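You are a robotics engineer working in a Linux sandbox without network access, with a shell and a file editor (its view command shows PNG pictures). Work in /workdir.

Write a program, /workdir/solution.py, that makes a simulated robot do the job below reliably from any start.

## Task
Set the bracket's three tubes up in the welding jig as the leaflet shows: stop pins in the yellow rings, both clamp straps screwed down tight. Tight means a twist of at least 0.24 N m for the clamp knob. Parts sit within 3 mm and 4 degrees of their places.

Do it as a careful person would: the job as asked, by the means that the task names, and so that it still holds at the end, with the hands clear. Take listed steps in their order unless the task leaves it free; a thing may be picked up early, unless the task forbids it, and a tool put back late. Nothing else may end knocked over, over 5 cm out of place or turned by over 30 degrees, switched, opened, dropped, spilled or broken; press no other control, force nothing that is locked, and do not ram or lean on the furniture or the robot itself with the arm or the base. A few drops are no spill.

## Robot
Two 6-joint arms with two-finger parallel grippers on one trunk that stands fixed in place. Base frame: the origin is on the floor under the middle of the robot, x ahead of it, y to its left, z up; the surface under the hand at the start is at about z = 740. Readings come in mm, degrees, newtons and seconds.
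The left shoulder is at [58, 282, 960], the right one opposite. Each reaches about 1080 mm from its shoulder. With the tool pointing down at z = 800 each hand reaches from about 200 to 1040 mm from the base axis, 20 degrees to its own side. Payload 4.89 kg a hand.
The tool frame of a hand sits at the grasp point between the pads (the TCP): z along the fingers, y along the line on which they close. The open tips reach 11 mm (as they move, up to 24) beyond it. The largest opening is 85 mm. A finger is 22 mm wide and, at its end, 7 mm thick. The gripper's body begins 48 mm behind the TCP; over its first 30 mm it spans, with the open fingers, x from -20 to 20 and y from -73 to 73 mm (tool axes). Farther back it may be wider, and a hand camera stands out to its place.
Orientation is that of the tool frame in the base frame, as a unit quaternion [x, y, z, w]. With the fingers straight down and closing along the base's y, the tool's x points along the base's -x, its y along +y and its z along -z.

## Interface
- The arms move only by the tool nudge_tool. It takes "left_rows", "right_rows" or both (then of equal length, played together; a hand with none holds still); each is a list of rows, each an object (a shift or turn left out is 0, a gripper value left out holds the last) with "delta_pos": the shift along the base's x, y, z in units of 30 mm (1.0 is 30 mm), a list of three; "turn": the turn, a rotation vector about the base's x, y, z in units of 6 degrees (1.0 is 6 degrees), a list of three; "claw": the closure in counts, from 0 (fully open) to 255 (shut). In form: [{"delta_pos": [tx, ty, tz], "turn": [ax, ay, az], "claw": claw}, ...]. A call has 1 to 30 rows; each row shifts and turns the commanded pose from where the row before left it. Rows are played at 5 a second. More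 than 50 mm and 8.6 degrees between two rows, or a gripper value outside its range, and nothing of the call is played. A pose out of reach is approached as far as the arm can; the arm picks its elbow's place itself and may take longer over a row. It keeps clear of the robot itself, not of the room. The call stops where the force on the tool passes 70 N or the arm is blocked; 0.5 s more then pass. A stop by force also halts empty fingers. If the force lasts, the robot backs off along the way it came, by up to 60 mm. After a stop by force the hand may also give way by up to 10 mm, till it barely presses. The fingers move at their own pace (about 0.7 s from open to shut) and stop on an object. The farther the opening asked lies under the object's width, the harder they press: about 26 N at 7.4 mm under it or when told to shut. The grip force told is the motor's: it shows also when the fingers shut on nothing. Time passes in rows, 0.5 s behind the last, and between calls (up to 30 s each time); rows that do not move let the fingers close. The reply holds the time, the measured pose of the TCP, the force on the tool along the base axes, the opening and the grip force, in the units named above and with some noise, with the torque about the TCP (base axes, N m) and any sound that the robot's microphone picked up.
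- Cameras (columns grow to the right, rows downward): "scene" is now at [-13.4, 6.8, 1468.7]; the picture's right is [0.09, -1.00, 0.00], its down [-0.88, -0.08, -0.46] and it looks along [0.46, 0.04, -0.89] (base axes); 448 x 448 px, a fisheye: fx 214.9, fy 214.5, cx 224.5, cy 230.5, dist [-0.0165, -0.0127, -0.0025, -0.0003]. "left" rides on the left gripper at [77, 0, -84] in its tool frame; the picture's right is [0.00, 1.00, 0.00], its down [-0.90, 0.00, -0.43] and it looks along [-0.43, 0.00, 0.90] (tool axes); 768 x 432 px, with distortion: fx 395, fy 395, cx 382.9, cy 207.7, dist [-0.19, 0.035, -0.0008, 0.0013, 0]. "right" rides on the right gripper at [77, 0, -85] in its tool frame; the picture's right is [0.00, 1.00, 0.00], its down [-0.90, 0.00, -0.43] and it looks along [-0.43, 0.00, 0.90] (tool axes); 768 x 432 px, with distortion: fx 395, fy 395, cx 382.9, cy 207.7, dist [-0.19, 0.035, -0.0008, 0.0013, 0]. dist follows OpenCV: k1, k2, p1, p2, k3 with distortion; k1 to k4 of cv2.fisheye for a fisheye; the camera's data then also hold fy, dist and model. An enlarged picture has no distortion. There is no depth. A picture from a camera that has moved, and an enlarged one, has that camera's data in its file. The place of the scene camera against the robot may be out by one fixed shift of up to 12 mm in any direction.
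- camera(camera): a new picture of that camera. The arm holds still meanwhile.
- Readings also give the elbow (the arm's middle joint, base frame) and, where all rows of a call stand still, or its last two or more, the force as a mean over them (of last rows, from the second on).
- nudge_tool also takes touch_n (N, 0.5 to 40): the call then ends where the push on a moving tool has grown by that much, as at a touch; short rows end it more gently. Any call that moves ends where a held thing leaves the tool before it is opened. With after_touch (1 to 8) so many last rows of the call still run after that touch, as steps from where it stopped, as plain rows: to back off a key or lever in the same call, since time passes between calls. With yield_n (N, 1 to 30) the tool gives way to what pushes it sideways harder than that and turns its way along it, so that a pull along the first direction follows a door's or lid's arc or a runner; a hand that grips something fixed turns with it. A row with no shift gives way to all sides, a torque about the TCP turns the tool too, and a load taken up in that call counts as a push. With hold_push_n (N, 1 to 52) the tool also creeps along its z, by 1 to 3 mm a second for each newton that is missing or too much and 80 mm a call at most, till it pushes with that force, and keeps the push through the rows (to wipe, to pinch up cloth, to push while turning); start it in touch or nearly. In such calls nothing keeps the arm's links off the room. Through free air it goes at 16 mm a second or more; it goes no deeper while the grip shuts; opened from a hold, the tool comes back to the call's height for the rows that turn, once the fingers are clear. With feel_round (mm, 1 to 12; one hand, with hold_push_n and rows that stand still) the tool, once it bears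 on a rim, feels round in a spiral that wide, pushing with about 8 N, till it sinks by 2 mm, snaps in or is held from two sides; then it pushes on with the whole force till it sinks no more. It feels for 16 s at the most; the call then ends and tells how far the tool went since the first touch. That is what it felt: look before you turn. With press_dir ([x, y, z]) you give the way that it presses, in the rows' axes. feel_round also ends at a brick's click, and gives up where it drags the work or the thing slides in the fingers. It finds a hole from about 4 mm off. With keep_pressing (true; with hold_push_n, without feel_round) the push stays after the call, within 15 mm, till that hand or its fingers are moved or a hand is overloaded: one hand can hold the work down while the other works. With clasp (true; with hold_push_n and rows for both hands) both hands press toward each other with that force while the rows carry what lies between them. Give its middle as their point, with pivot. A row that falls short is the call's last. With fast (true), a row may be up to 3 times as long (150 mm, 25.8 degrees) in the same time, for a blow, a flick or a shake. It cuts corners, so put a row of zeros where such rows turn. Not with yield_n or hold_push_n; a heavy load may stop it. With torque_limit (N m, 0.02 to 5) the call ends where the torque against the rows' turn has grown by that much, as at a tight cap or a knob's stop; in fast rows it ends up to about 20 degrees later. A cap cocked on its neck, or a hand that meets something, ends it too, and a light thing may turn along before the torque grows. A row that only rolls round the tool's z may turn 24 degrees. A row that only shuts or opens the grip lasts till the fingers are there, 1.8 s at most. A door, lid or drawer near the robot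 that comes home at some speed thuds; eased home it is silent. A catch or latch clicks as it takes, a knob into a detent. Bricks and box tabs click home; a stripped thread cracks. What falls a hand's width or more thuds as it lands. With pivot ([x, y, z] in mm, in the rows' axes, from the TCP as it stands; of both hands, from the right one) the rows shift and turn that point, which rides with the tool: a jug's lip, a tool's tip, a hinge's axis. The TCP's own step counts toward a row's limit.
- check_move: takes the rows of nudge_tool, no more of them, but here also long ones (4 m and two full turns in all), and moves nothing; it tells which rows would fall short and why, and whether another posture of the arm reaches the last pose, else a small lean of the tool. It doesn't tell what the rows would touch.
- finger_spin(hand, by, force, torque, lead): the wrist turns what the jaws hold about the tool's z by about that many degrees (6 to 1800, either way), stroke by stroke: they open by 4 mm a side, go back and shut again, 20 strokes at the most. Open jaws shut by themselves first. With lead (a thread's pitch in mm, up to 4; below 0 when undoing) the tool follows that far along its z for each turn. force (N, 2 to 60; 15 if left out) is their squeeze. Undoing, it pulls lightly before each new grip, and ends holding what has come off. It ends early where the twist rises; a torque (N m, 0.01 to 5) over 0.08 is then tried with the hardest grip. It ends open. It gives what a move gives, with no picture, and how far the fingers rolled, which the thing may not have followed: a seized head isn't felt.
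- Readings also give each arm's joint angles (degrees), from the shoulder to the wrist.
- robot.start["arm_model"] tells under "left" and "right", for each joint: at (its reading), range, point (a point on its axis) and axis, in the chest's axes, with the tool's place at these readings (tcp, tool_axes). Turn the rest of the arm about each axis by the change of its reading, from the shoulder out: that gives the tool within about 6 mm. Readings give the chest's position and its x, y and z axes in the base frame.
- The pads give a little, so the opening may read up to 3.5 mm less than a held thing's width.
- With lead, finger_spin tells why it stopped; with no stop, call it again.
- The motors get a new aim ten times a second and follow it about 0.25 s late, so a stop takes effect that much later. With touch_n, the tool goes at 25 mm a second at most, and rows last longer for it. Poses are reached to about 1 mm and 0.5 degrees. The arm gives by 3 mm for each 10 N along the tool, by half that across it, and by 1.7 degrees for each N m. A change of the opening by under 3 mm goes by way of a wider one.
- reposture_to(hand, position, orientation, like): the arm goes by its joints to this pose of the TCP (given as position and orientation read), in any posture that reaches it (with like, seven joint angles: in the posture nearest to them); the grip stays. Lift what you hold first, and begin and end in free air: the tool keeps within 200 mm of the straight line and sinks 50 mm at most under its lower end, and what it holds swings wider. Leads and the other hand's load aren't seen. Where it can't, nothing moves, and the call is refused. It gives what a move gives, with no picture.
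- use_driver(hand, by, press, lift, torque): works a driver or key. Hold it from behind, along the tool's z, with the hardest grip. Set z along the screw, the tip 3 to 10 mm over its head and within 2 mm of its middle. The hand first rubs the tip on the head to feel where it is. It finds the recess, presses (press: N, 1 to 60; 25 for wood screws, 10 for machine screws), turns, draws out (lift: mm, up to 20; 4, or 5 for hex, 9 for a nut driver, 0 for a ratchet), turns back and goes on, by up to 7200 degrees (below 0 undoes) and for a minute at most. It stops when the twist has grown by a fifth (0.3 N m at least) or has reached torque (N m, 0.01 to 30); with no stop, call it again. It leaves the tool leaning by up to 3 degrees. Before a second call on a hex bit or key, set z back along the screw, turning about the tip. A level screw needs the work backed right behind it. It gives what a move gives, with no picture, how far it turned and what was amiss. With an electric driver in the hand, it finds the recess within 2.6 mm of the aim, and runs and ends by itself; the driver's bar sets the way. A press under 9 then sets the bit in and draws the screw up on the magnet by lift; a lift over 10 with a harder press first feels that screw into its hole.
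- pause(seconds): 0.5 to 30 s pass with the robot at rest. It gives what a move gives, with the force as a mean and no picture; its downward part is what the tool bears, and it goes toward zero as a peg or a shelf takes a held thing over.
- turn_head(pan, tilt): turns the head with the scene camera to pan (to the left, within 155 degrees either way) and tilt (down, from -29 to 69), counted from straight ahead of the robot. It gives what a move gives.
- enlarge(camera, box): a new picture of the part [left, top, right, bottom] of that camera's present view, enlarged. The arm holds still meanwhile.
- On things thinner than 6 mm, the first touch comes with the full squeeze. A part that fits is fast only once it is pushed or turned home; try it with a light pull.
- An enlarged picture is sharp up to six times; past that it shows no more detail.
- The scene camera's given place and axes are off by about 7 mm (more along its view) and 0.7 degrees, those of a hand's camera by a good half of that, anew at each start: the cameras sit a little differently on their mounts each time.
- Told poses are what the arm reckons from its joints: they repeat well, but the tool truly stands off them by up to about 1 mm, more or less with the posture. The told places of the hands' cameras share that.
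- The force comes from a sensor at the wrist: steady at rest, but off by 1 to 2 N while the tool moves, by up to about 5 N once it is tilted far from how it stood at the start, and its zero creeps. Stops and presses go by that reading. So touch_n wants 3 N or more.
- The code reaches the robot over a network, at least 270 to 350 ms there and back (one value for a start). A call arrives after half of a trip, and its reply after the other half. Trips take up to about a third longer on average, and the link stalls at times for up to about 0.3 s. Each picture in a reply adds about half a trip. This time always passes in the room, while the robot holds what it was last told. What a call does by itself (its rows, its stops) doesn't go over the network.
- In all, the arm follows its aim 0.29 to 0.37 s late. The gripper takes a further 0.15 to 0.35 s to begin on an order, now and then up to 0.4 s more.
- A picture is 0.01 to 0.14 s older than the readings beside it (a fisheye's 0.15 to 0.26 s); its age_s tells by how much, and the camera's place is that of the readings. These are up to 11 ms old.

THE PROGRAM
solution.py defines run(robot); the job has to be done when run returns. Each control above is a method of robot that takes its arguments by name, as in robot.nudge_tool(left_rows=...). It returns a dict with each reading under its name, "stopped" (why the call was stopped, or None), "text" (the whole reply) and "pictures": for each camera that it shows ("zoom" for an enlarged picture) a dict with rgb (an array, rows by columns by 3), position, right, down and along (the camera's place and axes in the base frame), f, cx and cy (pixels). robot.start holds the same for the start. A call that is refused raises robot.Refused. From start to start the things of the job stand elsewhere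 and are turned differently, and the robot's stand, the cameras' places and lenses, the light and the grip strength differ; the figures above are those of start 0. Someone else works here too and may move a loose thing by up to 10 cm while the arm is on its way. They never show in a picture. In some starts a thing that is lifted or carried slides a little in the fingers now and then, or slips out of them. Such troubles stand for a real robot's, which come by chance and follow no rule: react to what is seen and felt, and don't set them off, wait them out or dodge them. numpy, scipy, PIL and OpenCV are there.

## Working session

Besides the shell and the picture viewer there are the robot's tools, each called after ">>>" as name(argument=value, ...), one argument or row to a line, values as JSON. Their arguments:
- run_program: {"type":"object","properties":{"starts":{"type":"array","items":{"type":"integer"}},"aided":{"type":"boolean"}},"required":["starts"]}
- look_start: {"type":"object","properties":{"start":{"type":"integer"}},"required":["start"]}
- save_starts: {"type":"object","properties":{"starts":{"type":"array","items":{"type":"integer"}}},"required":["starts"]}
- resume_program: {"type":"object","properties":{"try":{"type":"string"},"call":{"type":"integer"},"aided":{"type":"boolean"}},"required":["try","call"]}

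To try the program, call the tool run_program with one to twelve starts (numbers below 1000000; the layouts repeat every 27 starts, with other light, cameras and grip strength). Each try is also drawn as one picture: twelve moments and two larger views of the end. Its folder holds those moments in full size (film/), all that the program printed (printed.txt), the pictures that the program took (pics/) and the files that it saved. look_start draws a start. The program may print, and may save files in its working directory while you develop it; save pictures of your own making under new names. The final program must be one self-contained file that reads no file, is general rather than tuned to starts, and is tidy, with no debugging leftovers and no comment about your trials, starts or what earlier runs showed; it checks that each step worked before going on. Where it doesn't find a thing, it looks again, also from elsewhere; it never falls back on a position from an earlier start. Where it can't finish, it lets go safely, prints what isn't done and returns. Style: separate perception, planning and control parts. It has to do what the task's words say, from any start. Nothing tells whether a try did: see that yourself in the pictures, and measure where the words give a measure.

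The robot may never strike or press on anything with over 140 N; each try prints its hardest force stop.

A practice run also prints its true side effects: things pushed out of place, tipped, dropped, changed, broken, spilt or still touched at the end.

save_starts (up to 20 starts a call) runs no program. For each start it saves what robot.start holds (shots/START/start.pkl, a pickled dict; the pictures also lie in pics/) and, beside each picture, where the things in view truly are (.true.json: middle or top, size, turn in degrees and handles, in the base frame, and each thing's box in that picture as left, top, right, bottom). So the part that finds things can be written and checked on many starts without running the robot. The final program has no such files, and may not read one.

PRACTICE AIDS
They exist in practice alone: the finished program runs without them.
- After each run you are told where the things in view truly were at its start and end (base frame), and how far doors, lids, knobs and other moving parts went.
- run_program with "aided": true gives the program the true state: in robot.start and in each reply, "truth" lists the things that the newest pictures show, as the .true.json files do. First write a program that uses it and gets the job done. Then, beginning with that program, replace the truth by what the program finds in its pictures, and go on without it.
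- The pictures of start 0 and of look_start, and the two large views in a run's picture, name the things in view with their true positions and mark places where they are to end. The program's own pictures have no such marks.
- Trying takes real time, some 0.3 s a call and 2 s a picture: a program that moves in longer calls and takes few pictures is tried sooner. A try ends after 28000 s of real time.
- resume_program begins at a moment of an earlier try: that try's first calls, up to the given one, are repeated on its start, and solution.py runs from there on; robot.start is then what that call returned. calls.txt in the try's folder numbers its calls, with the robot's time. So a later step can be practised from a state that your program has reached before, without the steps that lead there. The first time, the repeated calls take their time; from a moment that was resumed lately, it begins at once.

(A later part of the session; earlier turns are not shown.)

View /workdir/runs/047_start81007/film.png

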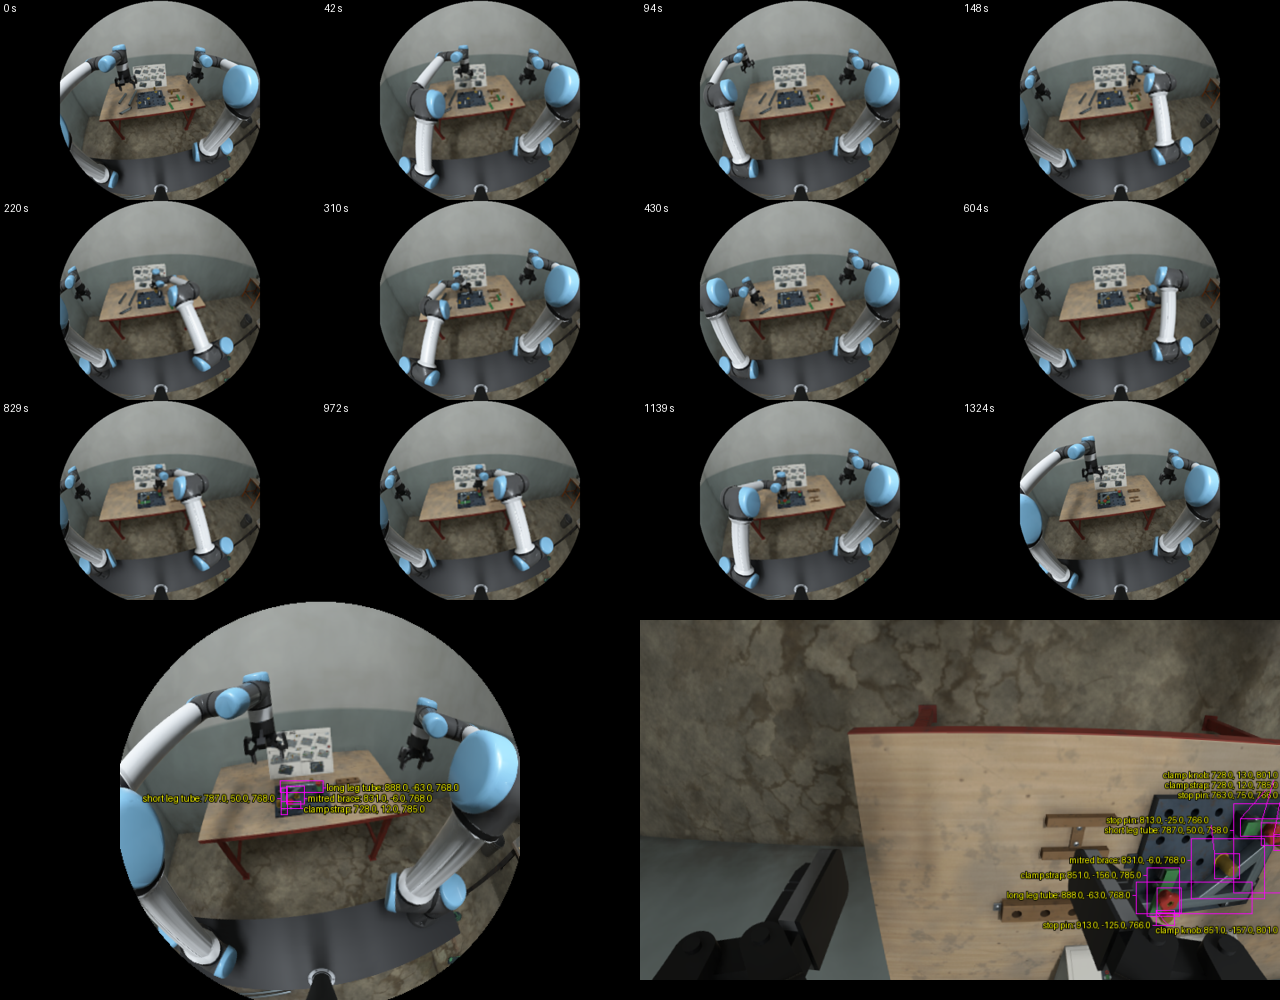

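>>> run_program(
  starts=[81008,81009,81010,81011,81012,81013,81014,81015],
)

```text
start 81008: the program ran to its end; ended at 1361 s after 532 calls; force stops 0; side effects: none; picture: runs/048_start81008/film.png
truly, at the start (base frame, mm): long leg tube middle [819.0, 319.0, 752.0], turned -166.0 degrees; short leg tube middle [1017.0, 505.0, 752.0], turned 160.0 degrees; mitred brace middle [759.0, 414.0, 752.0], turned -164.0 degrees; stop pin middle [829.0, -279.0, 764.0], turned -72.0 degrees; stop pin middle [807.0, -347.0, 764.0], turned -18.0 degrees; stop pin middle [892.0, -276.0, 764.0], turned 53.0 degrees; clamp strap middle [812.0, -124.0, 758.0], turned -3.0 degrees; clamp strap middle [808.0, -195.0, 758.0], turned 0.0 degrees; clamp knob middle [714.0, -169.0, 752.0], turned -114.0 degrees; clamp knob middle [837.0, -72.0, 752.0], turned -101.0 degrees
truly, at the end (base frame, mm): long leg tube middle [938.0, 87.0, 768.0], turned 90.0 degrees; short leg tube middle [838.0, 200.0, 768.0], turned 0.0 degrees; mitred brace middle [882.0, 143.0, 768.0], turned -46.0 degrees; stop pin middle [963.0, 25.0, 766.0], turned -50.0 degrees; stop pin middle [863.0, 124.0, 766.0], turned 26.0 degrees; stop pin middle [813.0, 225.0, 766.0], turned 90.0 degrees; clamp strap middle [900.0, -7.0, 785.0], turned 0.0 degrees; clamp strap middle [778.0, 162.0, 785.0], turned 90.0 degrees; clamp knob middle [901.0, -7.0, 801.0], turned -141.0 degrees; clamp knob middle [778.0, 162.0, 801.0], turned 168.0 degrees
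Trouble: the jig is not to be seen.
The knob on the long tube's strap is tight at 0.43 N m.
The knob on the short tube's strap is tight at 0.45 N m.
The bracket is set up and both knobs are tight.

start 81009: the program ran to its end; ended at 1282 s after 458 calls; force stops 0; side effects: none; picture: runs/048_start81009/film.png
truly, at the start (base frame, mm): long leg tube middle [833.0, 258.0, 752.0], turned -10.0 degrees; short leg tube middle [907.0, 486.0, 752.0], turned -125.0 degrees; mitred brace middle [795.0, 349.0, 752.0], turned 178.0 degrees; stop pin middle [659.0, -274.0, 764.0], turned 106.0 degrees; stop pin middle [951.0, -406.0, 764.0], turned -54.0 degrees; clamp strap middle [765.0, -139.0, 744.0], turned -8.0 degrees; clamp strap middle [812.0, -287.0, 744.0], turned -2.0 degrees; clamp knob middle [918.0, -144.0, 752.0], turned -56.0 degrees; clamp knob middle [702.0, -352.0, 752.0], turned -34.0 degrees
truly, at the end (base frame, mm): long leg tube middle [888.0, 37.0, 768.0], turned -90.0 degrees; short leg tube middle [788.0, 150.0, 768.0], turned 180.0 degrees; mitred brace middle [831.0, 93.0, 768.0], turned -45.0 degrees; stop pin middle [813.0, 74.0, 766.0], turned 150.0 degrees; stop pin middle [914.0, -26.0, 766.0], turned -33.0 degrees; stop pin middle [763.0, 175.0, 766.0], turned -136.0 degrees; clamp strap middle [728.0, 113.0, 785.0], turned 90.0 degrees; clamp strap middle [851.0, -57.0, 785.0], turned 0.0 degrees; clamp knob middle [728.0, 112.0, 801.0], turned -119.0 degrees; clamp knob middle [850.0, -57.0, 801.0], turned -40.0 degrees
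The knob on the long tube's strap is tight at 0.46 N m.
The knob on the short tube's strap is tight at 0.43 N m.
The bracket is set up and both knobs are tight.

start 81010: the program ran to its end; ended at 1265 s after 467 calls; force stops 0; side effects: none; picture: runs/048_start81010/film.png
truly, at the start (base frame, mm): long leg tube middle [835.0, 157.0, 752.0], turned 171.0 degrees; short leg tube middle [918.0, 374.0, 752.0], turned -36.0 degrees; mitred brace middle [836.0, 234.0, 752.0], turned -5.0 degrees; stop pin middle [873.0, -386.0, 764.0], turned 70.0 degrees; stop pin middle [737.0, -445.0, 764.0], turned -154.0 degrees; stop pin middle [672.0, -284.0, 764.0], turned 161.0 degrees; clamp strap middle [758.0, -285.0, 758.0], turned 0.0 degrees; clamp strap middle [762.0, -379.0, 752.0], turned 0.0 degrees; clamp knob middle [654.0, -486.0, 752.0], turned -116.0 degrees; clamp knob middle [767.0, -238.0, 752.0], turned 171.0 degrees
truly, at the end (base frame, mm): long leg tube middle [888.0, -63.0, 768.0], turned -90.0 degrees; short leg tube middle [787.0, 50.0, 768.0], turned 0.0 degrees; mitred brace middle [831.0, -7.0, 768.0], turned -44.0 degrees; stop pin middle [813.0, -25.0, 766.0], turned 121.0 degrees; stop pin middle [763.0, 75.0, 766.0], turned -116.0 degrees; stop pin middle [913.0, -125.0, 766.0], turned 171.0 degrees; clamp strap middle [852.0, -157.0, 785.0], turned -1.0 degrees; clamp strap middle [728.0, 13.0, 785.0], turned 91.0 degrees; clamp knob middle [850.0, -157.0, 801.0], turned -112.0 degrees; clamp knob middle [728.0, 12.0, 801.0], turned 170.0 degrees
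The knob on the long tube's strap is tight at 0.51 N m.
The knob on the short tube's strap is tight at 0.44 N m.
The bracket is set up and both knobs are tight.

start 81011: the program ran to its end; ended at 1441 s after 532 calls; force stops 0; side effects: none; picture: runs/048_start81011/film.png
truly, at the start (base frame, mm): long leg tube middle [935.0, 336.0, 752.0], turned -4.0 degrees; short leg tube middle [942.0, 562.0, 752.0], turned 140.0 degrees; mitred brace middle [904.0, 430.0, 752.0], turned -163.0 degrees; stop pin middle [883.0, -290.0, 764.0], turned 69.0 degrees; stop pin middle [744.0, -57.0, 764.0], turned 156.0 degrees; stop pin middle [948.0, -174.0, 764.0], turned 142.0 degrees; clamp strap middle [862.0, -93.0, 744.0], turned 1.0 degrees; clamp strap middle [856.0, -214.0, 758.0], turned 7.0 degrees; clamp knob middle [760.0, -209.0, 752.0], turned 79.0 degrees; clamp knob middle [978.0, -87.0, 752.0], turned -21.0 degrees
truly, at the end (base frame, mm): long leg tube middle [988.0, 87.0, 768.0], turned -90.0 degrees; short leg tube middle [888.0, 200.0, 768.0], turned 180.0 degrees; mitred brace middle [931.0, 143.0, 768.0], turned -45.0 degrees; stop pin middle [1014.0, 24.0, 766.0], turned 102.0 degrees; stop pin middle [913.0, 125.0, 766.0], turned 126.0 degrees; stop pin middle [863.0, 225.0, 766.0], turned -177.0 degrees; clamp strap middle [828.0, 162.0, 785.0], turned -90.0 degrees; clamp strap middle [950.0, -7.0, 785.0], turned 0.0 degrees; clamp knob middle [951.0, -7.0, 801.0], turned 74.0 degrees; clamp knob middle [828.0, 162.0, 801.0], turned -75.0 degrees
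Trouble: the stop pin is no longer where it was.
The knob on the long tube's strap is tight at 0.45 N m.
The knob on the short tube's strap is tight at 0.45 N m.
The bracket is set up and both knobs are tight.

start 81012: the program ran to its end; ended at 1287 s after 476 calls; force stops 0; side effects: none; picture: runs/048_start81012/film.png
truly, at the start (base frame, mm): long leg tube middle [753.0, 330.0, 752.0], turned 4.0 degrees; short leg tube middle [764.0, 515.0, 752.0], turned -36.0 degrees; mitred brace middle [810.0, 383.0, 752.0], turned 2.0 degrees; stop pin middle [679.0, -269.0, 764.0], turned -142.0 degrees; stop pin middle [836.0, -94.0, 752.0], turned -176.0 degrees; stop pin middle [706.0, -348.0, 764.0], turned 139.0 degrees; clamp strap middle [758.0, -135.0, 758.0], turned 0.0 degrees; clamp strap middle [753.0, -196.0, 758.0], turned 5.0 degrees; clamp knob middle [793.0, -278.0, 752.0], turned -166.0 degrees; clamp knob middle [655.0, -88.0, 752.0], turned 48.0 degrees
truly, at the end (base frame, mm): long leg tube middle [888.0, 87.0, 768.0], turned -90.0 degrees; short leg tube middle [788.0, 200.0, 768.0], turned 0.0 degrees; mitred brace middle [831.0, 143.0, 768.0], turned -45.0 degrees; stop pin middle [914.0, 25.0, 766.0], turned -124.0 degrees; stop pin middle [813.0, 124.0, 766.0], turned 18.0 degrees; stop pin middle [763.0, 225.0, 766.0], turned -178.0 degrees; clamp strap middle [850.0, -7.0, 785.0], turned 0.0 degrees; clamp strap middle [728.0, 162.0, 785.0], turned 90.0 degrees; clamp knob middle [851.0, -7.0, 801.0], turned 176.0 degrees; clamp knob middle [728.0, 162.0, 801.0], turned 24.0 degrees
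The knob on the long tube's strap is tight at 0.49 N m.
The knob on the short tube's strap is tight at 0.45 N m.
The bracket is set up and both knobs are tight.

start 81013: the program ran to its end; ended at 1320 s after 494 calls; force stops 0; side effects: none; picture: runs/048_start81013/film.png
truly, at the start (base frame, mm): long leg tube middle [822.0, 262.0, 752.0], turned 173.0 degrees; short leg tube middle [896.0, 486.0, 752.0], turned 152.0 degrees; mitred brace middle [819.0, 388.0, 752.0], turned -5.0 degrees; stop pin middle [859.0, -335.0, 764.0], turned 45.0 degrees; stop pin middle [888.0, -263.0, 764.0], turned -83.0 degrees; stop pin middle [1094.0, -167.0, 764.0], turned -17.0 degrees; clamp strap middle [809.0, -170.0, 758.0], turned -4.0 degrees; clamp strap middle [808.0, -262.0, 758.0], turned 1.0 degrees; clamp knob middle [768.0, -408.0, 752.0], turned -100.0 degrees; clamp knob middle [905.0, -163.0, 752.0], turned 46.0 degrees
truly, at the end (base frame, mm): long leg tube middle [938.0, 37.0, 768.0], turned 90.0 degrees; short leg tube middle [838.0, 150.0, 768.0], turned 180.0 degrees; mitred brace middle [881.0, 93.0, 768.0], turned -45.0 degrees; stop pin middle [813.0, 175.0, 766.0], turned 74.0 degrees; stop pin middle [963.0, -26.0, 766.0], turned -47.0 degrees; stop pin middle [863.0, 74.0, 766.0], turned 8.0 degrees; clamp strap middle [778.0, 112.0, 785.0], turned 90.0 degrees; clamp strap middle [900.0, -57.0, 785.0], turned 0.0 degrees; clamp knob middle [778.0, 112.0, 801.0], turned -107.0 degrees; clamp knob middle [900.0, -57.0, 801.0], turned 21.0 degrees
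The knob on the long tube's strap is tight at 0.42 N m.
The knob on the short tube's strap is tight at 0.52 N m.
The bracket is set up and both knobs are tight.

start 81014: the program ran to its end; ended at 1408 s after 516 calls; force stops 0; side effects: none; picture: runs/048_start81014/film.png
truly, at the start (base frame, mm): long leg tube middle [862.0, 262.0, 752.0], turned -3.0 degrees; short leg tube middle [729.0, 470.0, 752.0], turned -122.0 degrees; mitred brace middle [912.0, 340.0, 752.0], turned 162.0 degrees; stop pin middle [687.0, -32.0, 752.0], turned 86.0 degrees; stop pin middle [714.0, -214.0, 764.0], turned 34.0 degrees; stop pin middle [919.0, -143.0, 764.0], turned -176.0 degrees; clamp strap middle [808.0, -185.0, 758.0], turned 0.0 degrees; clamp strap middle [845.0, -290.0, 744.0], turned -22.0 degrees; clamp knob middle [861.0, -383.0, 752.0], turned -45.0 degrees; clamp knob middle [794.0, -386.0, 752.0], turned -9.0 degrees
truly, at the end (base frame, mm): long leg tube middle [938.0, 37.0, 768.0], turned -90.0 degrees; short leg tube middle [837.0, 150.0, 768.0], turned 180.0 degrees; mitred brace middle [881.0, 93.0, 768.0], turned -45.0 degrees; stop pin middle [813.0, 175.0, 766.0], turned 123.0 degrees; stop pin middle [863.0, 75.0, 766.0], turned 6.0 degrees; stop pin middle [963.0, -26.0, 766.0], turned -153.0 degrees; clamp strap middle [900.0, -57.0, 785.0], turned 0.0 degrees; clamp strap middle [778.0, 112.0, 785.0], turned -90.0 degrees; clamp knob middle [900.0, -57.0, 801.0], turned -54.0 degrees; clamp knob middle [778.0, 112.0, 801.0], turned -2.0 degrees
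Trouble: the stop pin is no longer where it was.
The knob on the long tube's strap is tight at 0.49 N m.
The knob on the short tube's strap is tight at 0.47 N m.
The bracket is set up and both knobs are tight.

start 81015: the program ran to its end; ended at 1366 s after 502 calls; force stops 0; side effects: none; picture: runs/048_start81015/film.png
truly, at the start (base frame, mm): long leg tube middle [872.0, 281.0, 752.0], turned 7.0 degrees; short leg tube middle [782.0, 479.0, 752.0], turned 12.0 degrees; mitred brace middle [771.0, 360.0, 752.0], turned -13.0 degrees; stop pin middle [806.0, -133.0, 764.0], turned 176.0 degrees; stop pin middle [879.0, -342.0, 764.0], turned 154.0 degrees; stop pin middle [901.0, -173.0, 764.0], turned 73.0 degrees; clamp strap middle [803.0, -177.0, 758.0], turned 4.0 degrees; clamp strap middle [741.0, -252.0, 753.0], turned -26.0 degrees; clamp knob middle [1048.0, -316.0, 752.0], turned -124.0 degrees; clamp knob middle [821.0, -394.0, 752.0], turned 99.0 degrees
truly, at the end (base frame, mm): long leg tube middle [938.0, 37.0, 768.0], turned -90.0 degrees; short leg tube middle [837.0, 150.0, 768.0], turned 0.0 degrees; mitred brace middle [881.0, 93.0, 768.0], turned -45.0 degrees; stop pin middle [863.0, 75.0, 766.0], turned 73.0 degrees; stop pin middle [964.0, -26.0, 766.0], turned -169.0 degrees; stop pin middle [813.0, 175.0, 766.0], turned 100.0 degrees; clamp strap middle [901.0, -57.0, 785.0], turned 0.0 degrees; clamp strap middle [778.0, 112.0, 785.0], turned 91.0 degrees; clamp knob middle [778.0, 112.0, 801.0], turned -129.0 degrees; clamp knob middle [900.0, -57.0, 801.0], turned 92.0 degrees
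The knob on the long tube's strap is tight at 0.46 N m.
The knob on the short tube's strap is tight at 0.45 N m.
The bracket is set up and both knobs are tight.
```

```bash
cd /workdir && grep -n "not to be seen" -B28 -A10 solution.py | sed -n 1,140p; ls runs/048_start81008/pics | head -40
```

```text
1780-        arm.follow(route, opening)
1781-
1782-    def park(self):
1783-        side = np.sign(self.arm.kinematics.shoulder[1])
1784-        self.travel(moved(FINGERS_DOWN, (560, side * 500, 1080)), WIDEST)
1785-
1786-    def stand_back(self):
1787-        side = np.sign(self.arm.kinematics.shoulder[1])
1788-        self.travel(moved(FINGERS_DOWN, (self.scene.jig[0, 3] - 220, side * 60, 1150)), WIDEST)
1789-        return True
1790-
1791-    def use(self, hand):
1792-        """Makes this the working arm; the other waits at its side."""
1793-        if self.arm.name != hand:
1794-            self.park()
1795-            self.arm = self.arms[hand]
1796-        return self.arm
1797-
1798-    # ---- looking
1799-
1800-    def find_jig(self):
1801-        for place in ((680, -60, 1120), (660, 60, 1100), (720, -160, 1100), (760, 0, 1060)):
1802-            self.travel(moved(turn("z", 10) @ FINGERS_DOWN, place), WIDEST)
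1803-            view = self.arm.look()
1804-            jig = match_holes(view, self.scene.jig, (180, 220), range(-20, 21, 2))
1805-            if len(Sighting.of(view, jig).places) >= 8:
1806-                self.scene = Scene(jig)
1807-                return
1808:        raise Mishap("the jig is not to be seen")
1809-
1810-    def calibrate_camera(self):
1811-        """Learns how the working arm's camera sits by looking at the jig from five sides; returns jig and views."""
1812-        arm, jig = self.arm, self.scene.jig
1813-        sightings = []
1814-        for tool in calibration_poses(arm.kinematics, jig):
1815-            self.travel(tool, WIDEST)
1816-            sightings.append(Sighting.of(arm.look(), jig))
1817-        sightings = [sighting for sighting in sightings if len(sighting.places) >= 6]
1818-        if len(sightings) < 3:
000_left.json
000_left.png
000_right.json
000_right.png
000_scene.json
000_scene.png
003_right.json
003_right.png
006_right.json
006_right.png
009_right.json
009_right.png
011_right.json
011_right.png
014_right.json
014_right.png
016_right.json
016_right.png
019_right.json
019_right.png
021_right.json
021_right.png
024_right.json
024_right.png
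026_right.json
026_right.png
029_right.json
029_right.png
032_right.json
032_right.png
034_right.json
034_right.png
041_left.json
041_left.png
043_left.json
043_left.png
046_left.json
046_left.png
049_left.json
049_left.png
```

```bash
cd /workdir && cat src/g_job.py
```

```text
# ======================================================================================
# The job
# ======================================================================================


@dataclass(eq=False)
class Step:
    """A part's place in the jig, and how far aside of it the part is lowered to clear its neighbours."""
    name: str
    kind: Kind
    place: np.ndarray
    aside: tuple = (0, 0, 0)

    def targets(self, jig):
        options = equivalents(self.kind, jig @ self.place)
        if self.kind is LONG:
            options += [(set_on(LONG, frame(pose[:3, 3], turn("y", -lean)[:3, :3] @ pose[:3, :3]), jig[2, 3]), lean)
                        for pose, _ in options for lean in (5, 10, 15)]
        return options


STEPS = [
    Step("stop pin for the long tube", PIN, frame(RINGS[0] + 17.5 * UP)),
    Step("stop pin for the short tube", PIN, frame(RINGS[1] + 17.5 * UP)),
    Step("long tube", LONG, shift(75, -12.5, 12.5) @ turn("z", 90), -sum(SLIDES[LONG])),
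    Step("short tube", SHORT, shift(-25, 100, 12.5), -sum(SLIDES[SHORT])),
    Step("brace", BRACE, shift(18.66, 43.66, 12.5) @ turn("z", -45), -sum(SLIDES[BRACE])),
    Step("stop pin for the brace", PIN, frame(RINGS[2] + 17.5 * UP), (-2, -2, 0)),
    Step("strap on the long tube", STRAP, CLAMPS[0] @ shift(0, 0, 29)),
    Step("strap on the short tube", STRAP, CLAMPS[1] @ shift(0, 0, 29)),
    Step("knob on the long tube's strap", KNOB, CLAMPS[0] @ shift(0, 0, 52)),
    Step("knob on the short tube's strap", KNOB, CLAMPS[1] @ shift(0, 0, 52)),
]
FREE_HEIGHTS = {PIN: 14.0, STRAP: STUD_TOP - 25, KNOB: STUD_TOP - 40}
SCREWED_DOWN = 7.0
TRIES = 16


class Job:
    def __init__(self, robot):
        link = Link(robot)
        self.arms = {name: Arm(link, name) for name in ("right", "left")}
        self.reach = {name: arm.kinematics for name, arm in self.arms.items()}
        self.arm = self.arms["left"]
        self.scene = Scene(shift(850, 20, 756))
        self.done, self.amiss, self.vain_picks = {}, set(), []
        self.last_seen, self.troubled = self.scene.jig[:3, 3], False
        self.slants = cycle((20, -40, 70, 0))

    # ---- getting about

    def travel(self, tool, opening=None):
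        arm = self.arm
        load = None if arm.load is None else apply(arm.load.in_hand, arm.load.kind.skin)
        route = plan_route(self.scene, arm.kinematics, arm.pose, tool, max(arm.opening, opening or 0), load)
        if route is None:
            raise Mishap("there is no way past the leaflet")
        arm.follow(route, opening)

    def park(self):
        side = np.sign(self.arm.kinematics.shoulder[1])
        self.travel(moved(FINGERS_DOWN, (560, side * 500, 1080)), WIDEST)

    def stand_back(self):
        side = np.sign(self.arm.kinematics.shoulder[1])
        self.travel(moved(FINGERS_DOWN, (self.scene.jig[0, 3] - 220, side * 60, 1150)), WIDEST)
        return True

    def use(self, hand):
        """Makes this the working arm; the other waits at its side."""
        if self.arm.name != hand:
            self.park()
            self.arm = self.arms[hand]
        return self.arm

    # ---- looking

    def find_jig(self):
        for place in ((680, -60, 1120), (660, 60, 1100), (720, -160, 1100), (760, 0, 1060)):
            self.travel(moved(turn("z", 10) @ FINGERS_DOWN, place), WIDEST)
            view = self.arm.look()
            jig = match_holes(view, self.scene.jig, (180, 220), range(-20, 21, 2))
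            if len(Sighting.of(view, jig).places) >= 8:
                self.scene = Scene(jig)
                return
        raise Mishap("the jig is not to be seen")

    def calibrate_camera(self):
        """Learns how the working arm's camera sits by looking at the jig from five sides; returns jig and views."""
        arm, jig = self.arm, self.scene.jig
        sightings = []
        for tool in calibration_poses(arm.kinematics, jig):
            self.travel(tool, WIDEST)
            sightings.append(Sighting.of(arm.look(), jig))
        sightings = [sighting for sighting in sightings if len(sighting.places) >= 6]
        if len(sightings) < 3:
            raise Mishap(f"the {arm.name} camera does not show the jig well enough")
        arm.mount, jig = calibrate(sightings, jig)
        views = [sighting.view for sighting in sightings]
        for view in views:
            view.pose = view.told @ arm.mount
        arm.wood = wood_colour(views, jig)
        for view in views:
            view.wood = arm.wood
        return jig, views

    def get_bearings(self):
        self.use("right")
        self.find_jig()
        first, views = self.calibrate_camera()
        self.scene = Scene(first)
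        self.use("left")
        second, more = self.calibrate_camera()
        self.scene = Scene(between(first, second, 0.5))
        for kinematics in self.reach.values():
            kinematics.lowest_wrist = self.scene.jig[2, 3] + WRIST_LEVEL
        leaflet = find_leaflet(views + more, self.scene.jig)
        trace("jig", self.scene.jig[:3, 3], first[:3, 3] - second[:3, 3], "leaflet", None if leaflet is None else leaflet[:2, 3])
        if leaflet is not None:
            self.scene.leaflet = LEAFLET.at(leaflet)
        self.search(KINDS, apply(self.scene.jig, (0, 500, 0)))
        return True

    def look_over(self, points, distance, across, hand=None):
        """Two views of the points, from either side along `across`."""
        def looks(name):
            plans = [plan_look(self.scene, self.reach[name], self.arms[name].pose, points, side * across - UP, distance)
                     for side in (0.5, -0.5)]
            return sorted(plans, key=lambda plan: plan[1])

        hands = [hand] if hand else list(self.arms)
        hand = min(hands, key=lambda name: sum(cost for _, cost in looks(name)) + 12 * (name != self.arm.name))
        views = []
        for tool, _ in looks(hand):
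            if tool is not None:
                self.use(hand)
                self.travel(tool, WIDEST)
                view = self.arm.look()
                view.pose = self.scene.jig @ inverse(jig_from_here(view, self.scene.jig)) @ view.pose
                views.append(view)
        return views

    def inspect(self, kind, pose, hand=None, aslant=0):
        """Two close views of a part's place, from both its sides."""
        across = turn("z", aslant + (0 if kind.round else heading(pose[:3, 0])))[:3, 1]
        return self.look_over(apply(pose, kind.points), 170 + np.ptp(kind.points[:, 0]) / 5, across, hand)

    def search(self, kinds, near, anew=False):
        """Looks over the bench piece by piece, from `near` outward, until none of these kinds is missing.

        A search anew looks from other sides than before, and makes do with a partial sight of a part.
        """
        centres = apply(self.scene.jig, corners((-90, 150), (-380, 0, 380), [0]))
        across = 0.85 * turn("z", next(self.slants))[:3, 0] if anew else np.array([0, 0.5, 0])
        for centre in sorted(centres, key=lambda centre: norm((centre - near) * [0.3, 1, 0])):
            if not set(kinds) & set(self.scene.missing()):
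                return
            refresh(self.look_over(centre + corners((-125, 125), (-210, 210), [0]), 380, across), self.scene, anew)
            trace("search", centre, [(p.kind.name[-5:], p.centre.round().tolist(), round(lean_of(p.kind, p.pose))) for p in self.scene.parts if not p.placed])

    def look_again(self, kind):
        """Finds a part that is no longer where it was: first close by, then all over the bench."""
        near = np.array([*self.last_seen[:2], self.scene.jig[2, 3]])
        if kind in self.scene.missing():
            refresh(self.look_over(near + corners((-90, 90), (-130, 130), [0]), 290, np.array([0, 0.8, 0])), self.scene)
        self.search([kind], near)
        if not self.scene.loose(kind):
            self.search([kind], near, anew=True)

    def see_load(self):
        """Looks where the held part truly is, for it may have slid in the fingers; returns the view."""
        load, view = self.arm.load, self.arm.look()
        match = fit_in_hand(view, self.scene, load.kind, load.pose)
        trace("in hand", match.good, round(match.share, 2), *(np.round(v, 1) for v in difference(load.pose, match.pose)), "jig", jig_from_here(view, self.scene.jig)[:3, 3] - self.scene.jig[:3, 3], truth_error(load.kind, match.pose))
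        if match.good:
            load.pose = match.pose
        return view

    def sits(self, part):
        """Whether the pictures show a placed part where it should be; a second pair of them has to confirm a no."""
        return any(is_in_place(self.inspect(part.kind, part.pose, aslant=aslant), self.scene, part)
                   for aslant in (0, 50))

    # ---- handling a part

    def choose(self, parts, targets):
        """Of the loose parts, the one that is easiest to bring to its targets, and the hand for it."""
        plans = {part: plan_move(self.scene, self.reach, part, targets(part)) for part in parts}
        costs = {part: plan.cost + 10 * (not plan.final) + 2 * (plan.hand != self.arm.name)
                 for part, plan in plans.items() if plan is not None}
        part = min(parts, key=lambda part: costs.get(part, np.inf))
        return part, plans[part].hand if part in costs else None

    def pick(self, parts, targets):
        """Takes one of the parts in hand; returns where it is to go, and whether that is one of its targets.

        Where that has failed before, the part is looked at from other sides, and in the end pushed elsewhere.
        """
        part, hand = self.choose(parts, targets)
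        failures = sum(norm(place - part.centre) < 15 for place in self.vain_picks)
        self.vain_picks.append(part.centre)
        self.last_seen = part.centre
        if failures % 4 == 3:
            self.make_room(part)
            raise Mishap(f"the {part.kind.name} could not be taken up from where it lay")
        refresh(self.inspect(part.kind, part.pose, hand, aslant=50 * failures), self.scene)
        if part not in self.scene.parts:
            raise Mishap(f"the {part.kind.name} is no longer where it was")
        plan = plan_move(self.scene, self.reach, part, targets(part))
        if plan is None:
            self.make_room(part)
            raise Mishap(f"the {part.kind.name} could not be gripped where it lay")
        arm, tool = self.use(plan.hand), plan.source @ plan.hold
        self.travel(tool @ shift(0, 0, -APPROACH), plan.opening)
        match = Fitter([arm.look()], self.scene, part).fit(part.kind, part.pose, [3, 3, 0.5, 0.01, 0.01, 3])
        trace("pick", part.kind.name, part.centre, round(lean_of(part.kind, part.pose)), plan.hand, plan.final, round(plan.cost, 1),
              "tilt", round(angle_between(tool[:3, 2], -UP)), "corr", match.pose[:3, 3] - part.centre, round(match.share, 2), truth_error(part.kind, match.pose))
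        if not match.good or norm(match.pose[:3, 3] - part.centre) > 5:
            raise Mishap(f"the {part.kind.name} has been moved")
        target, tool = plan.target @ inverse(plan.source) @ part.pose, match.pose @ inverse(part.pose) @ tool
        self.scene.tried += list(finger_places(tool))
        close_in(arm, part.kind, tool)
        close = Fitter([arm.look()], self.scene, part).fit(part.kind, match.pose, [2, 2, 0.5, 0.01, 0.01, 2])
        trace("close", close.good, round(close.share, 2), close.seen, close.pose[:3, 3] - match.pose[:3, 3])
        if close.share < 0.45 or not (close.good or part.kind.round):
            raise Mishap(f"the {part.kind.name} has been moved")
        self.scene.parts.remove(part)
        take(arm, part.kind, tool, match.pose, plan.final)
        self.vain_picks.pop()
        return target, plan.final

    def make_room(self, part):
        """Pushes a part to where it can be gripped; failing that, notes that its loose neighbours have to go."""
        push = plan_push(self.scene, self.reach, part)
        if push is None:
            for other in self.scene.parts:
                other.in_the_way |= other is not part and not other.placed and part.gap_to(other) < 35
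            return
        trace("push", part.kind.name, part.centre, push.hand, push.by, "tilt", round(angle_between(push.tool[:3, 2], -UP)))
        arm = self.use(push.hand)
        self.travel(moved(push.tool, 50 * UP), 0)
        shove(arm, push.tool, push.by)
        part.pose = moved(part.pose, push.by)

    def place(self, step, target):
        load, aside = self.arm.load, self.scene.jig[:3, :3] @ step.aside
        self.travel(load.tool_for(lifted(self.scene, step.kind, moved(target, aside))))
        jig = jig_from_here(self.see_load(), self.scene.jig)
        goal = jig @ inverse(self.scene.jig) @ target
        if step.kind.round:
            goal = frame(goal[:3, 3]) @ turn("z", heading(load.pose[:3, 0]))
        load.settle(lifted(self.scene, step.kind, moved(goal, aside)))
        if step.kind in FREE_HEIGHTS:
            insert(load, goal, aside, FREE_HEIGHTS[step.kind])
        else:
            lower_tube(load, goal, aside)
        if load.height_over(goal) > 3:
            self.see_load()
        if load.height_over(goal) > 4.5:
            raise Mishap(f"the {step.kind.name} stuck {load.height_over(goal):.0f} mm over its seat")
        if step.kind not in FREE_HEIGHTS:
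            slide_home(load, goal, jig)
        trace("placed", load.pose[:3, 3] - goal[:3, 3], self.arm.reading("wrist_force"))
        let_go(self.arm)

    def put_aside(self, pose):
        load = self.arm.load
        self.travel(load.tool_for(lifted(self.scene, load.kind, pose)))
        set_down(load, pose)
        rest = set_on(load.kind, levelled(load.kind, load.pose), self.scene.jig[2, 3] + BENCH_LEVEL)
        self.scene.parts.append(Part(load.kind, rest))
        let_go(self.arm)

    def tighten(self, knob, seat):
        """Screws the knob down to its seat, and returns the twist that it took."""
        stroke = plan_stroke(self.scene, self.reach, knob, knob.centre[2] - seat[2, 3])
        if stroke is None:
            raise Mishap("neither hand can turn the knob")
        arm = self.use(stroke.hand)
        hold = turn("z", (stroke.first + stroke.last) / 2) @ stroke.hold
        self.travel(frame(knob.centre) @ hold @ shift(0, 0, -APPROACH), KNOB.width + 11)
        centre = apply(jig_from_here(arm.look(), self.scene.jig) @ inverse(self.scene.jig), knob.centre)
        close_in(arm, KNOB, frame(centre) @ hold)
        twist = Screwing(arm, stroke, centre).tighten()
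        knob.pose = seat
        let_go(arm)
        return twist

    def recover(self):
        """Gets the working hand empty and clear of things, whatever it was doing."""
        arm, load = self.arm, self.arm.load
        if load is not None:
            self.last_seen, load.least_width = load.pose[:3, 3], THINNEST_GRIP
        if load is not None and load.held and not arm.feel(moved(arm.pose, 30 * UP), 15.0):
            spot = plan_set_down(self.scene, arm.kinematics, Part(load.kind, load.pose), load.in_hand)
            self.put_aside(load.origin if spot is None else spot)
        elif load is not None or height_of_hand(self.scene, arm.pose) < CLEAR_LEVEL - 20:
            let_go(arm)

    # ---- the steps

    def claim(self, step):
        """The part at the step's place, if the pictures show that it sits there; else it is loose or gone."""
        part = Part(step.kind, self.scene.jig @ step.place)
        self.scene.parts.append(part)
        part.placed = self.sits(part)
        if not part.placed:
            refresh(self.inspect(part.kind, part.pose), self.scene)
        return part if part.placed else None

    def fetch(self, step):
        """Makes the next move that brings a part to the step's place; returns the part once it sits there."""
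        centre = apply(self.scene.jig, step.place[:3, 3])
        lost_over_it = step.kind in self.scene.missing() and norm((self.last_seen - centre)[:2]) < 15
        part = self.claim(step) if step.kind.round and lost_over_it else None
        if part is not None:
            return part
        self.look_again(step.kind)
        strays = self.scene.strays()
        in_the_way = [part for part in self.scene.parts
                      if part.in_the_way or (part in strays and part.kind is not step.kind)]
        if in_the_way:
            self.put_aside(self.pick(in_the_way, partial(spare_places, self.scene))[0])
            return None
        parts = strays or self.scene.loose(step.kind)
        if not parts:
            raise Mishap(f"no {step.kind.name} is to be seen")
        target, final = self.pick(parts, lambda part: step.targets(self.scene.jig))
        if not final:
            self.put_aside(target)
            return None
        self.place(step, target)
        self.last_seen, part = centre, self.claim(step)
        if part is None:
            raise Mishap(f"the {step.name} does not sit in its place")
        return part

    def do(self, step):
        """Works on the step, and tells whether it is done."""
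        if step in self.done:
            return True
        trace("==", step.name, self.arm.link.readings["clock"])
        part = next((part for part in self.scene.parts if part.placed and part not in self.done.values()), None)
        part = part or self.fetch(step)
        if part is None:
            return False
        if step.kind is KNOB:
            twist = self.tighten(part, moved(self.scene.jig @ step.place, -SCREWED_DOWN * UP))
            if not self.sits(part):
                raise Mishap(f"the {step.name} is tight but not down on its strap")
            print(f"The {step.name} is tight at {twist:.2f} N m.")
        self.done[step] = part
        return True

    def resting_on(self, step):
        """The step, and the later ones whose parts would have to come out with its part."""
        steps = [step]
        for later in STEPS[STEPS.index(step) + 1:]:
            if later in self.done and any(self.done[later].gap_to(self.done[earlier]) < 3 for earlier in steps):
                steps.append(later)
        return steps

    def review(self):
        """Looks over the whole jig, and takes back the steps whose parts have been disturbed."""
        views = self.look_over(apply(self.scene.jig, PLATE.points), 300, np.array([0, 0.7, 0]))
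        for step in STEPS:
            part = self.done.get(step)
            if part is not None and not is_in_place(views, self.scene, part) and not self.sits(part):
                print(f"Trouble: the {step.name} has been disturbed.")
                self.last_seen, steps = part.centre, self.resting_on(step)
                if any(later.kind is KNOB for later in steps):
                    self.amiss.add(step)
                else:
                    for later in steps:
                        self.done.pop(later).placed = False
        return True

    def attempt(self, action, *arguments):
        """Repeats an action, clearing up after each mishap, until it tells that it is done or the tries are used up."""
        for _ in range(TRIES):
            try:
                if self.troubled:
                    self.recover()
                    self.troubled = False
                if action(*arguments):
                    return True
            except Mishap as mishap:
                print(f"Trouble: {mishap}.")
                self.troubled = True
        return False

    def carry_out(self, steps):
        """Does the steps in their order until a review finds them all done."""
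        for _ in range(3):
            if not all(self.attempt(self.do, step) for step in steps) or not self.attempt(self.review):
                break
            if all(step in self.done for step in steps):
                return True
        return False

    def run(self):
        if self.attempt(self.get_bearings) and self.carry_out([step for step in STEPS if step.kind is not KNOB]):
            self.carry_out(STEPS)
        self.attempt(self.stand_back)
        undone = [step.name for step in STEPS if step not in self.done or step in self.amiss]
        print("Not done: " + ", ".join(undone) + "." if undone else "The bracket is set up and both knobs are tight.")


def run(robot):
    Job(robot).run()
```

```bash
cd /workdir && cat dev/sheet.py; python dev/sheet.py 048_start81008 1 26 0.55 3; grep -n "def match_holes" -A45 src/c_view.py; grep -n "class Sighting" -A32 src/c_view.py
```

```text
"""sheet.py run first last [scale] [cols]: contact sheet of a run's hand pictures, by their order"""
import sys,glob,subprocess
fs=sorted(f for f in glob.glob(f'/workdir/runs/{sys.argv[1]}/pics/*.png') if '000_' not in f)
fs=[f for f in fs if int(sys.argv[2])<=int(f.split('/')[-1].split('_')[0])<=int(sys.argv[3])]
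subprocess.run(['python','/workdir/dev/tile.py','/workdir/dev/'+(sys.argv[6] if len(sys.argv)>6 else 't1.png'),sys.argv[5] if len(sys.argv)>5 else '4','-s',sys.argv[4] if len(sys.argv)>4 else '0.5',*fs]); print(len(fs))
10
105:def match_holes(view, origin, reach, yaws):
106-    """The jig's pose near `origin` (within `reach` in x and y) that best explains the dark spots."""
107-    step, half = 2.0, 100
108-    xs, ys = (np.arange(-r - half * step, r + half * step + 1, step) for r in reach)
109-    evidence = hole_evidence(view, origin, xs, ys)
110-    rgb = view.rgb.astype(np.float32) + 15
111-    yellow = view.plan_view(np.clip(np.log(rgb[..., 1] / rgb[..., 2]) - 0.6, 0, 0.3), origin, xs, ys)
112-    yellow = cv2.GaussianBlur(yellow, (0, 0), 14 / step)
113-    rows, columns = len(xs) - 2 * half, len(ys) - 2 * half
114-    best = (-np.inf, None)
115-    for yaw in yaws:
116-        score = np.zeros((rows, columns), np.float32)
117-        for image, places, weight in ((evidence, HOLES, 1.0), (yellow, RINGS, 4.0)):
118-            for i, j, _ in np.round(apply(turn("z", yaw), places) / step).astype(int) + half:
119-                score += weight * image[i:i + rows, j:j + columns]
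120-        i, j = np.unravel_index(score.argmax(), score.shape)
121-        if score[i, j] > best[0]:
122-            best = (score[i, j], origin @ shift(xs[i + half], ys[j + half], 0) @ turn("z", yaw))
123-    return best[1]
124-
125-
126-def measure_holes(view, jig, slack=4.0):
127-    """The jig's holes that show clearly, as their places in the jig and their pixels."""
128-    image = view.brightness()
129-    angles = np.linspace(0, 2 * np.pi, 40, endpoint=False)
130-    spokes = np.column_stack([np.cos(angles), np.sin(angles), np.zeros(40)])
131-    design = spokes + UP
132-    places, pixels = [], []
133-    for hole in HOLES:
134-        ringed = any(np.array_equal(hole, ring) for ring in RINGS)
135-        radius, sign = (RING_RADIUS, -1) if ringed else (HOLE_RADIUS, 1)
136-        centre = hole.copy()
137-        for span in (slack, 2.0, 1.5):
138-            radii = np.arange(radius - span - 0.5, radius + span + 0.5, 0.1)
139-            at = view.project(apply(jig, centre + spokes[:, None] * radii[:, None]))
140-            if not view.inside(at).all():
141-                break
142-            profile = view.sample(image, at)
143-            rise = sign * (profile[:, 10:] - profile[:, :-10])
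144-            found = radii[rise.argmax(1) + 5]
145-            weights = np.ones(40)
146-            for _ in range(8):
147-                fit = np.linalg.lstsq(design * weights[:, None], found * weights, rcond=None)[0]
148-                errors = found - design @ fit
149-                weights = 1 / np.hypot(1, errors / 0.25)
150-            centre[:2] += fit[:2]
159:class Sighting:
160-    """The jig's holes as one picture shows them."""
161-    view: View
162-    places: np.ndarray
163-    pixels: np.ndarray
164-
165-    @classmethod
166-    def of(cls, view, jig, reach=(16, 16), yaws=(-1, 0, 1)):
167-        return cls(view, *measure_holes(view, match_holes(view, jig, reach, yaws)))
168-
169-    def errors(self, jig, camera=None):
170-        return (self.view.project(apply(jig, self.places), camera) - self.pixels).ravel() * 395 / self.view.focal
171-
172-
173-def calibrate(sightings, jig):
174-    """The camera's mounting error and the jig's pose that agree with sightings from several sides."""
175-    def poses(x):
176-        return displacement(x[:6]), jig @ displacement([*x[6:9], 0, 0, x[9]])
177-
178-    def residuals(x):
179-        mount, pose = poses(x)
180-        arm_errors = x[10:].reshape(-1, 6)
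181-        seen = [sighting.errors(pose, sighting.view.told @ displacement(error) @ mount) / 0.3
182-                for sighting, error in zip(sightings, arm_errors)]
183-        return np.concatenate([*seen, x[:3] / 6, x[3:6] / 0.8, (arm_errors / ([0.5] * 3 + [0.06] * 3)).ravel()])
184-
185-    start = least_squares(lambda x: residuals(np.r_[x, np.zeros(6 * len(sightings))]), np.zeros(10)).x
186-    fit = least_squares(residuals, np.r_[start, np.zeros(6 * len(sightings))], loss="soft_l1", f_scale=2.0)
187-    return poses(fit.x)
188-
189-
190-def jig_from_here(view, jig):
191-    """The jig's pose as this one picture has it, which takes out the arm's local error."""
```

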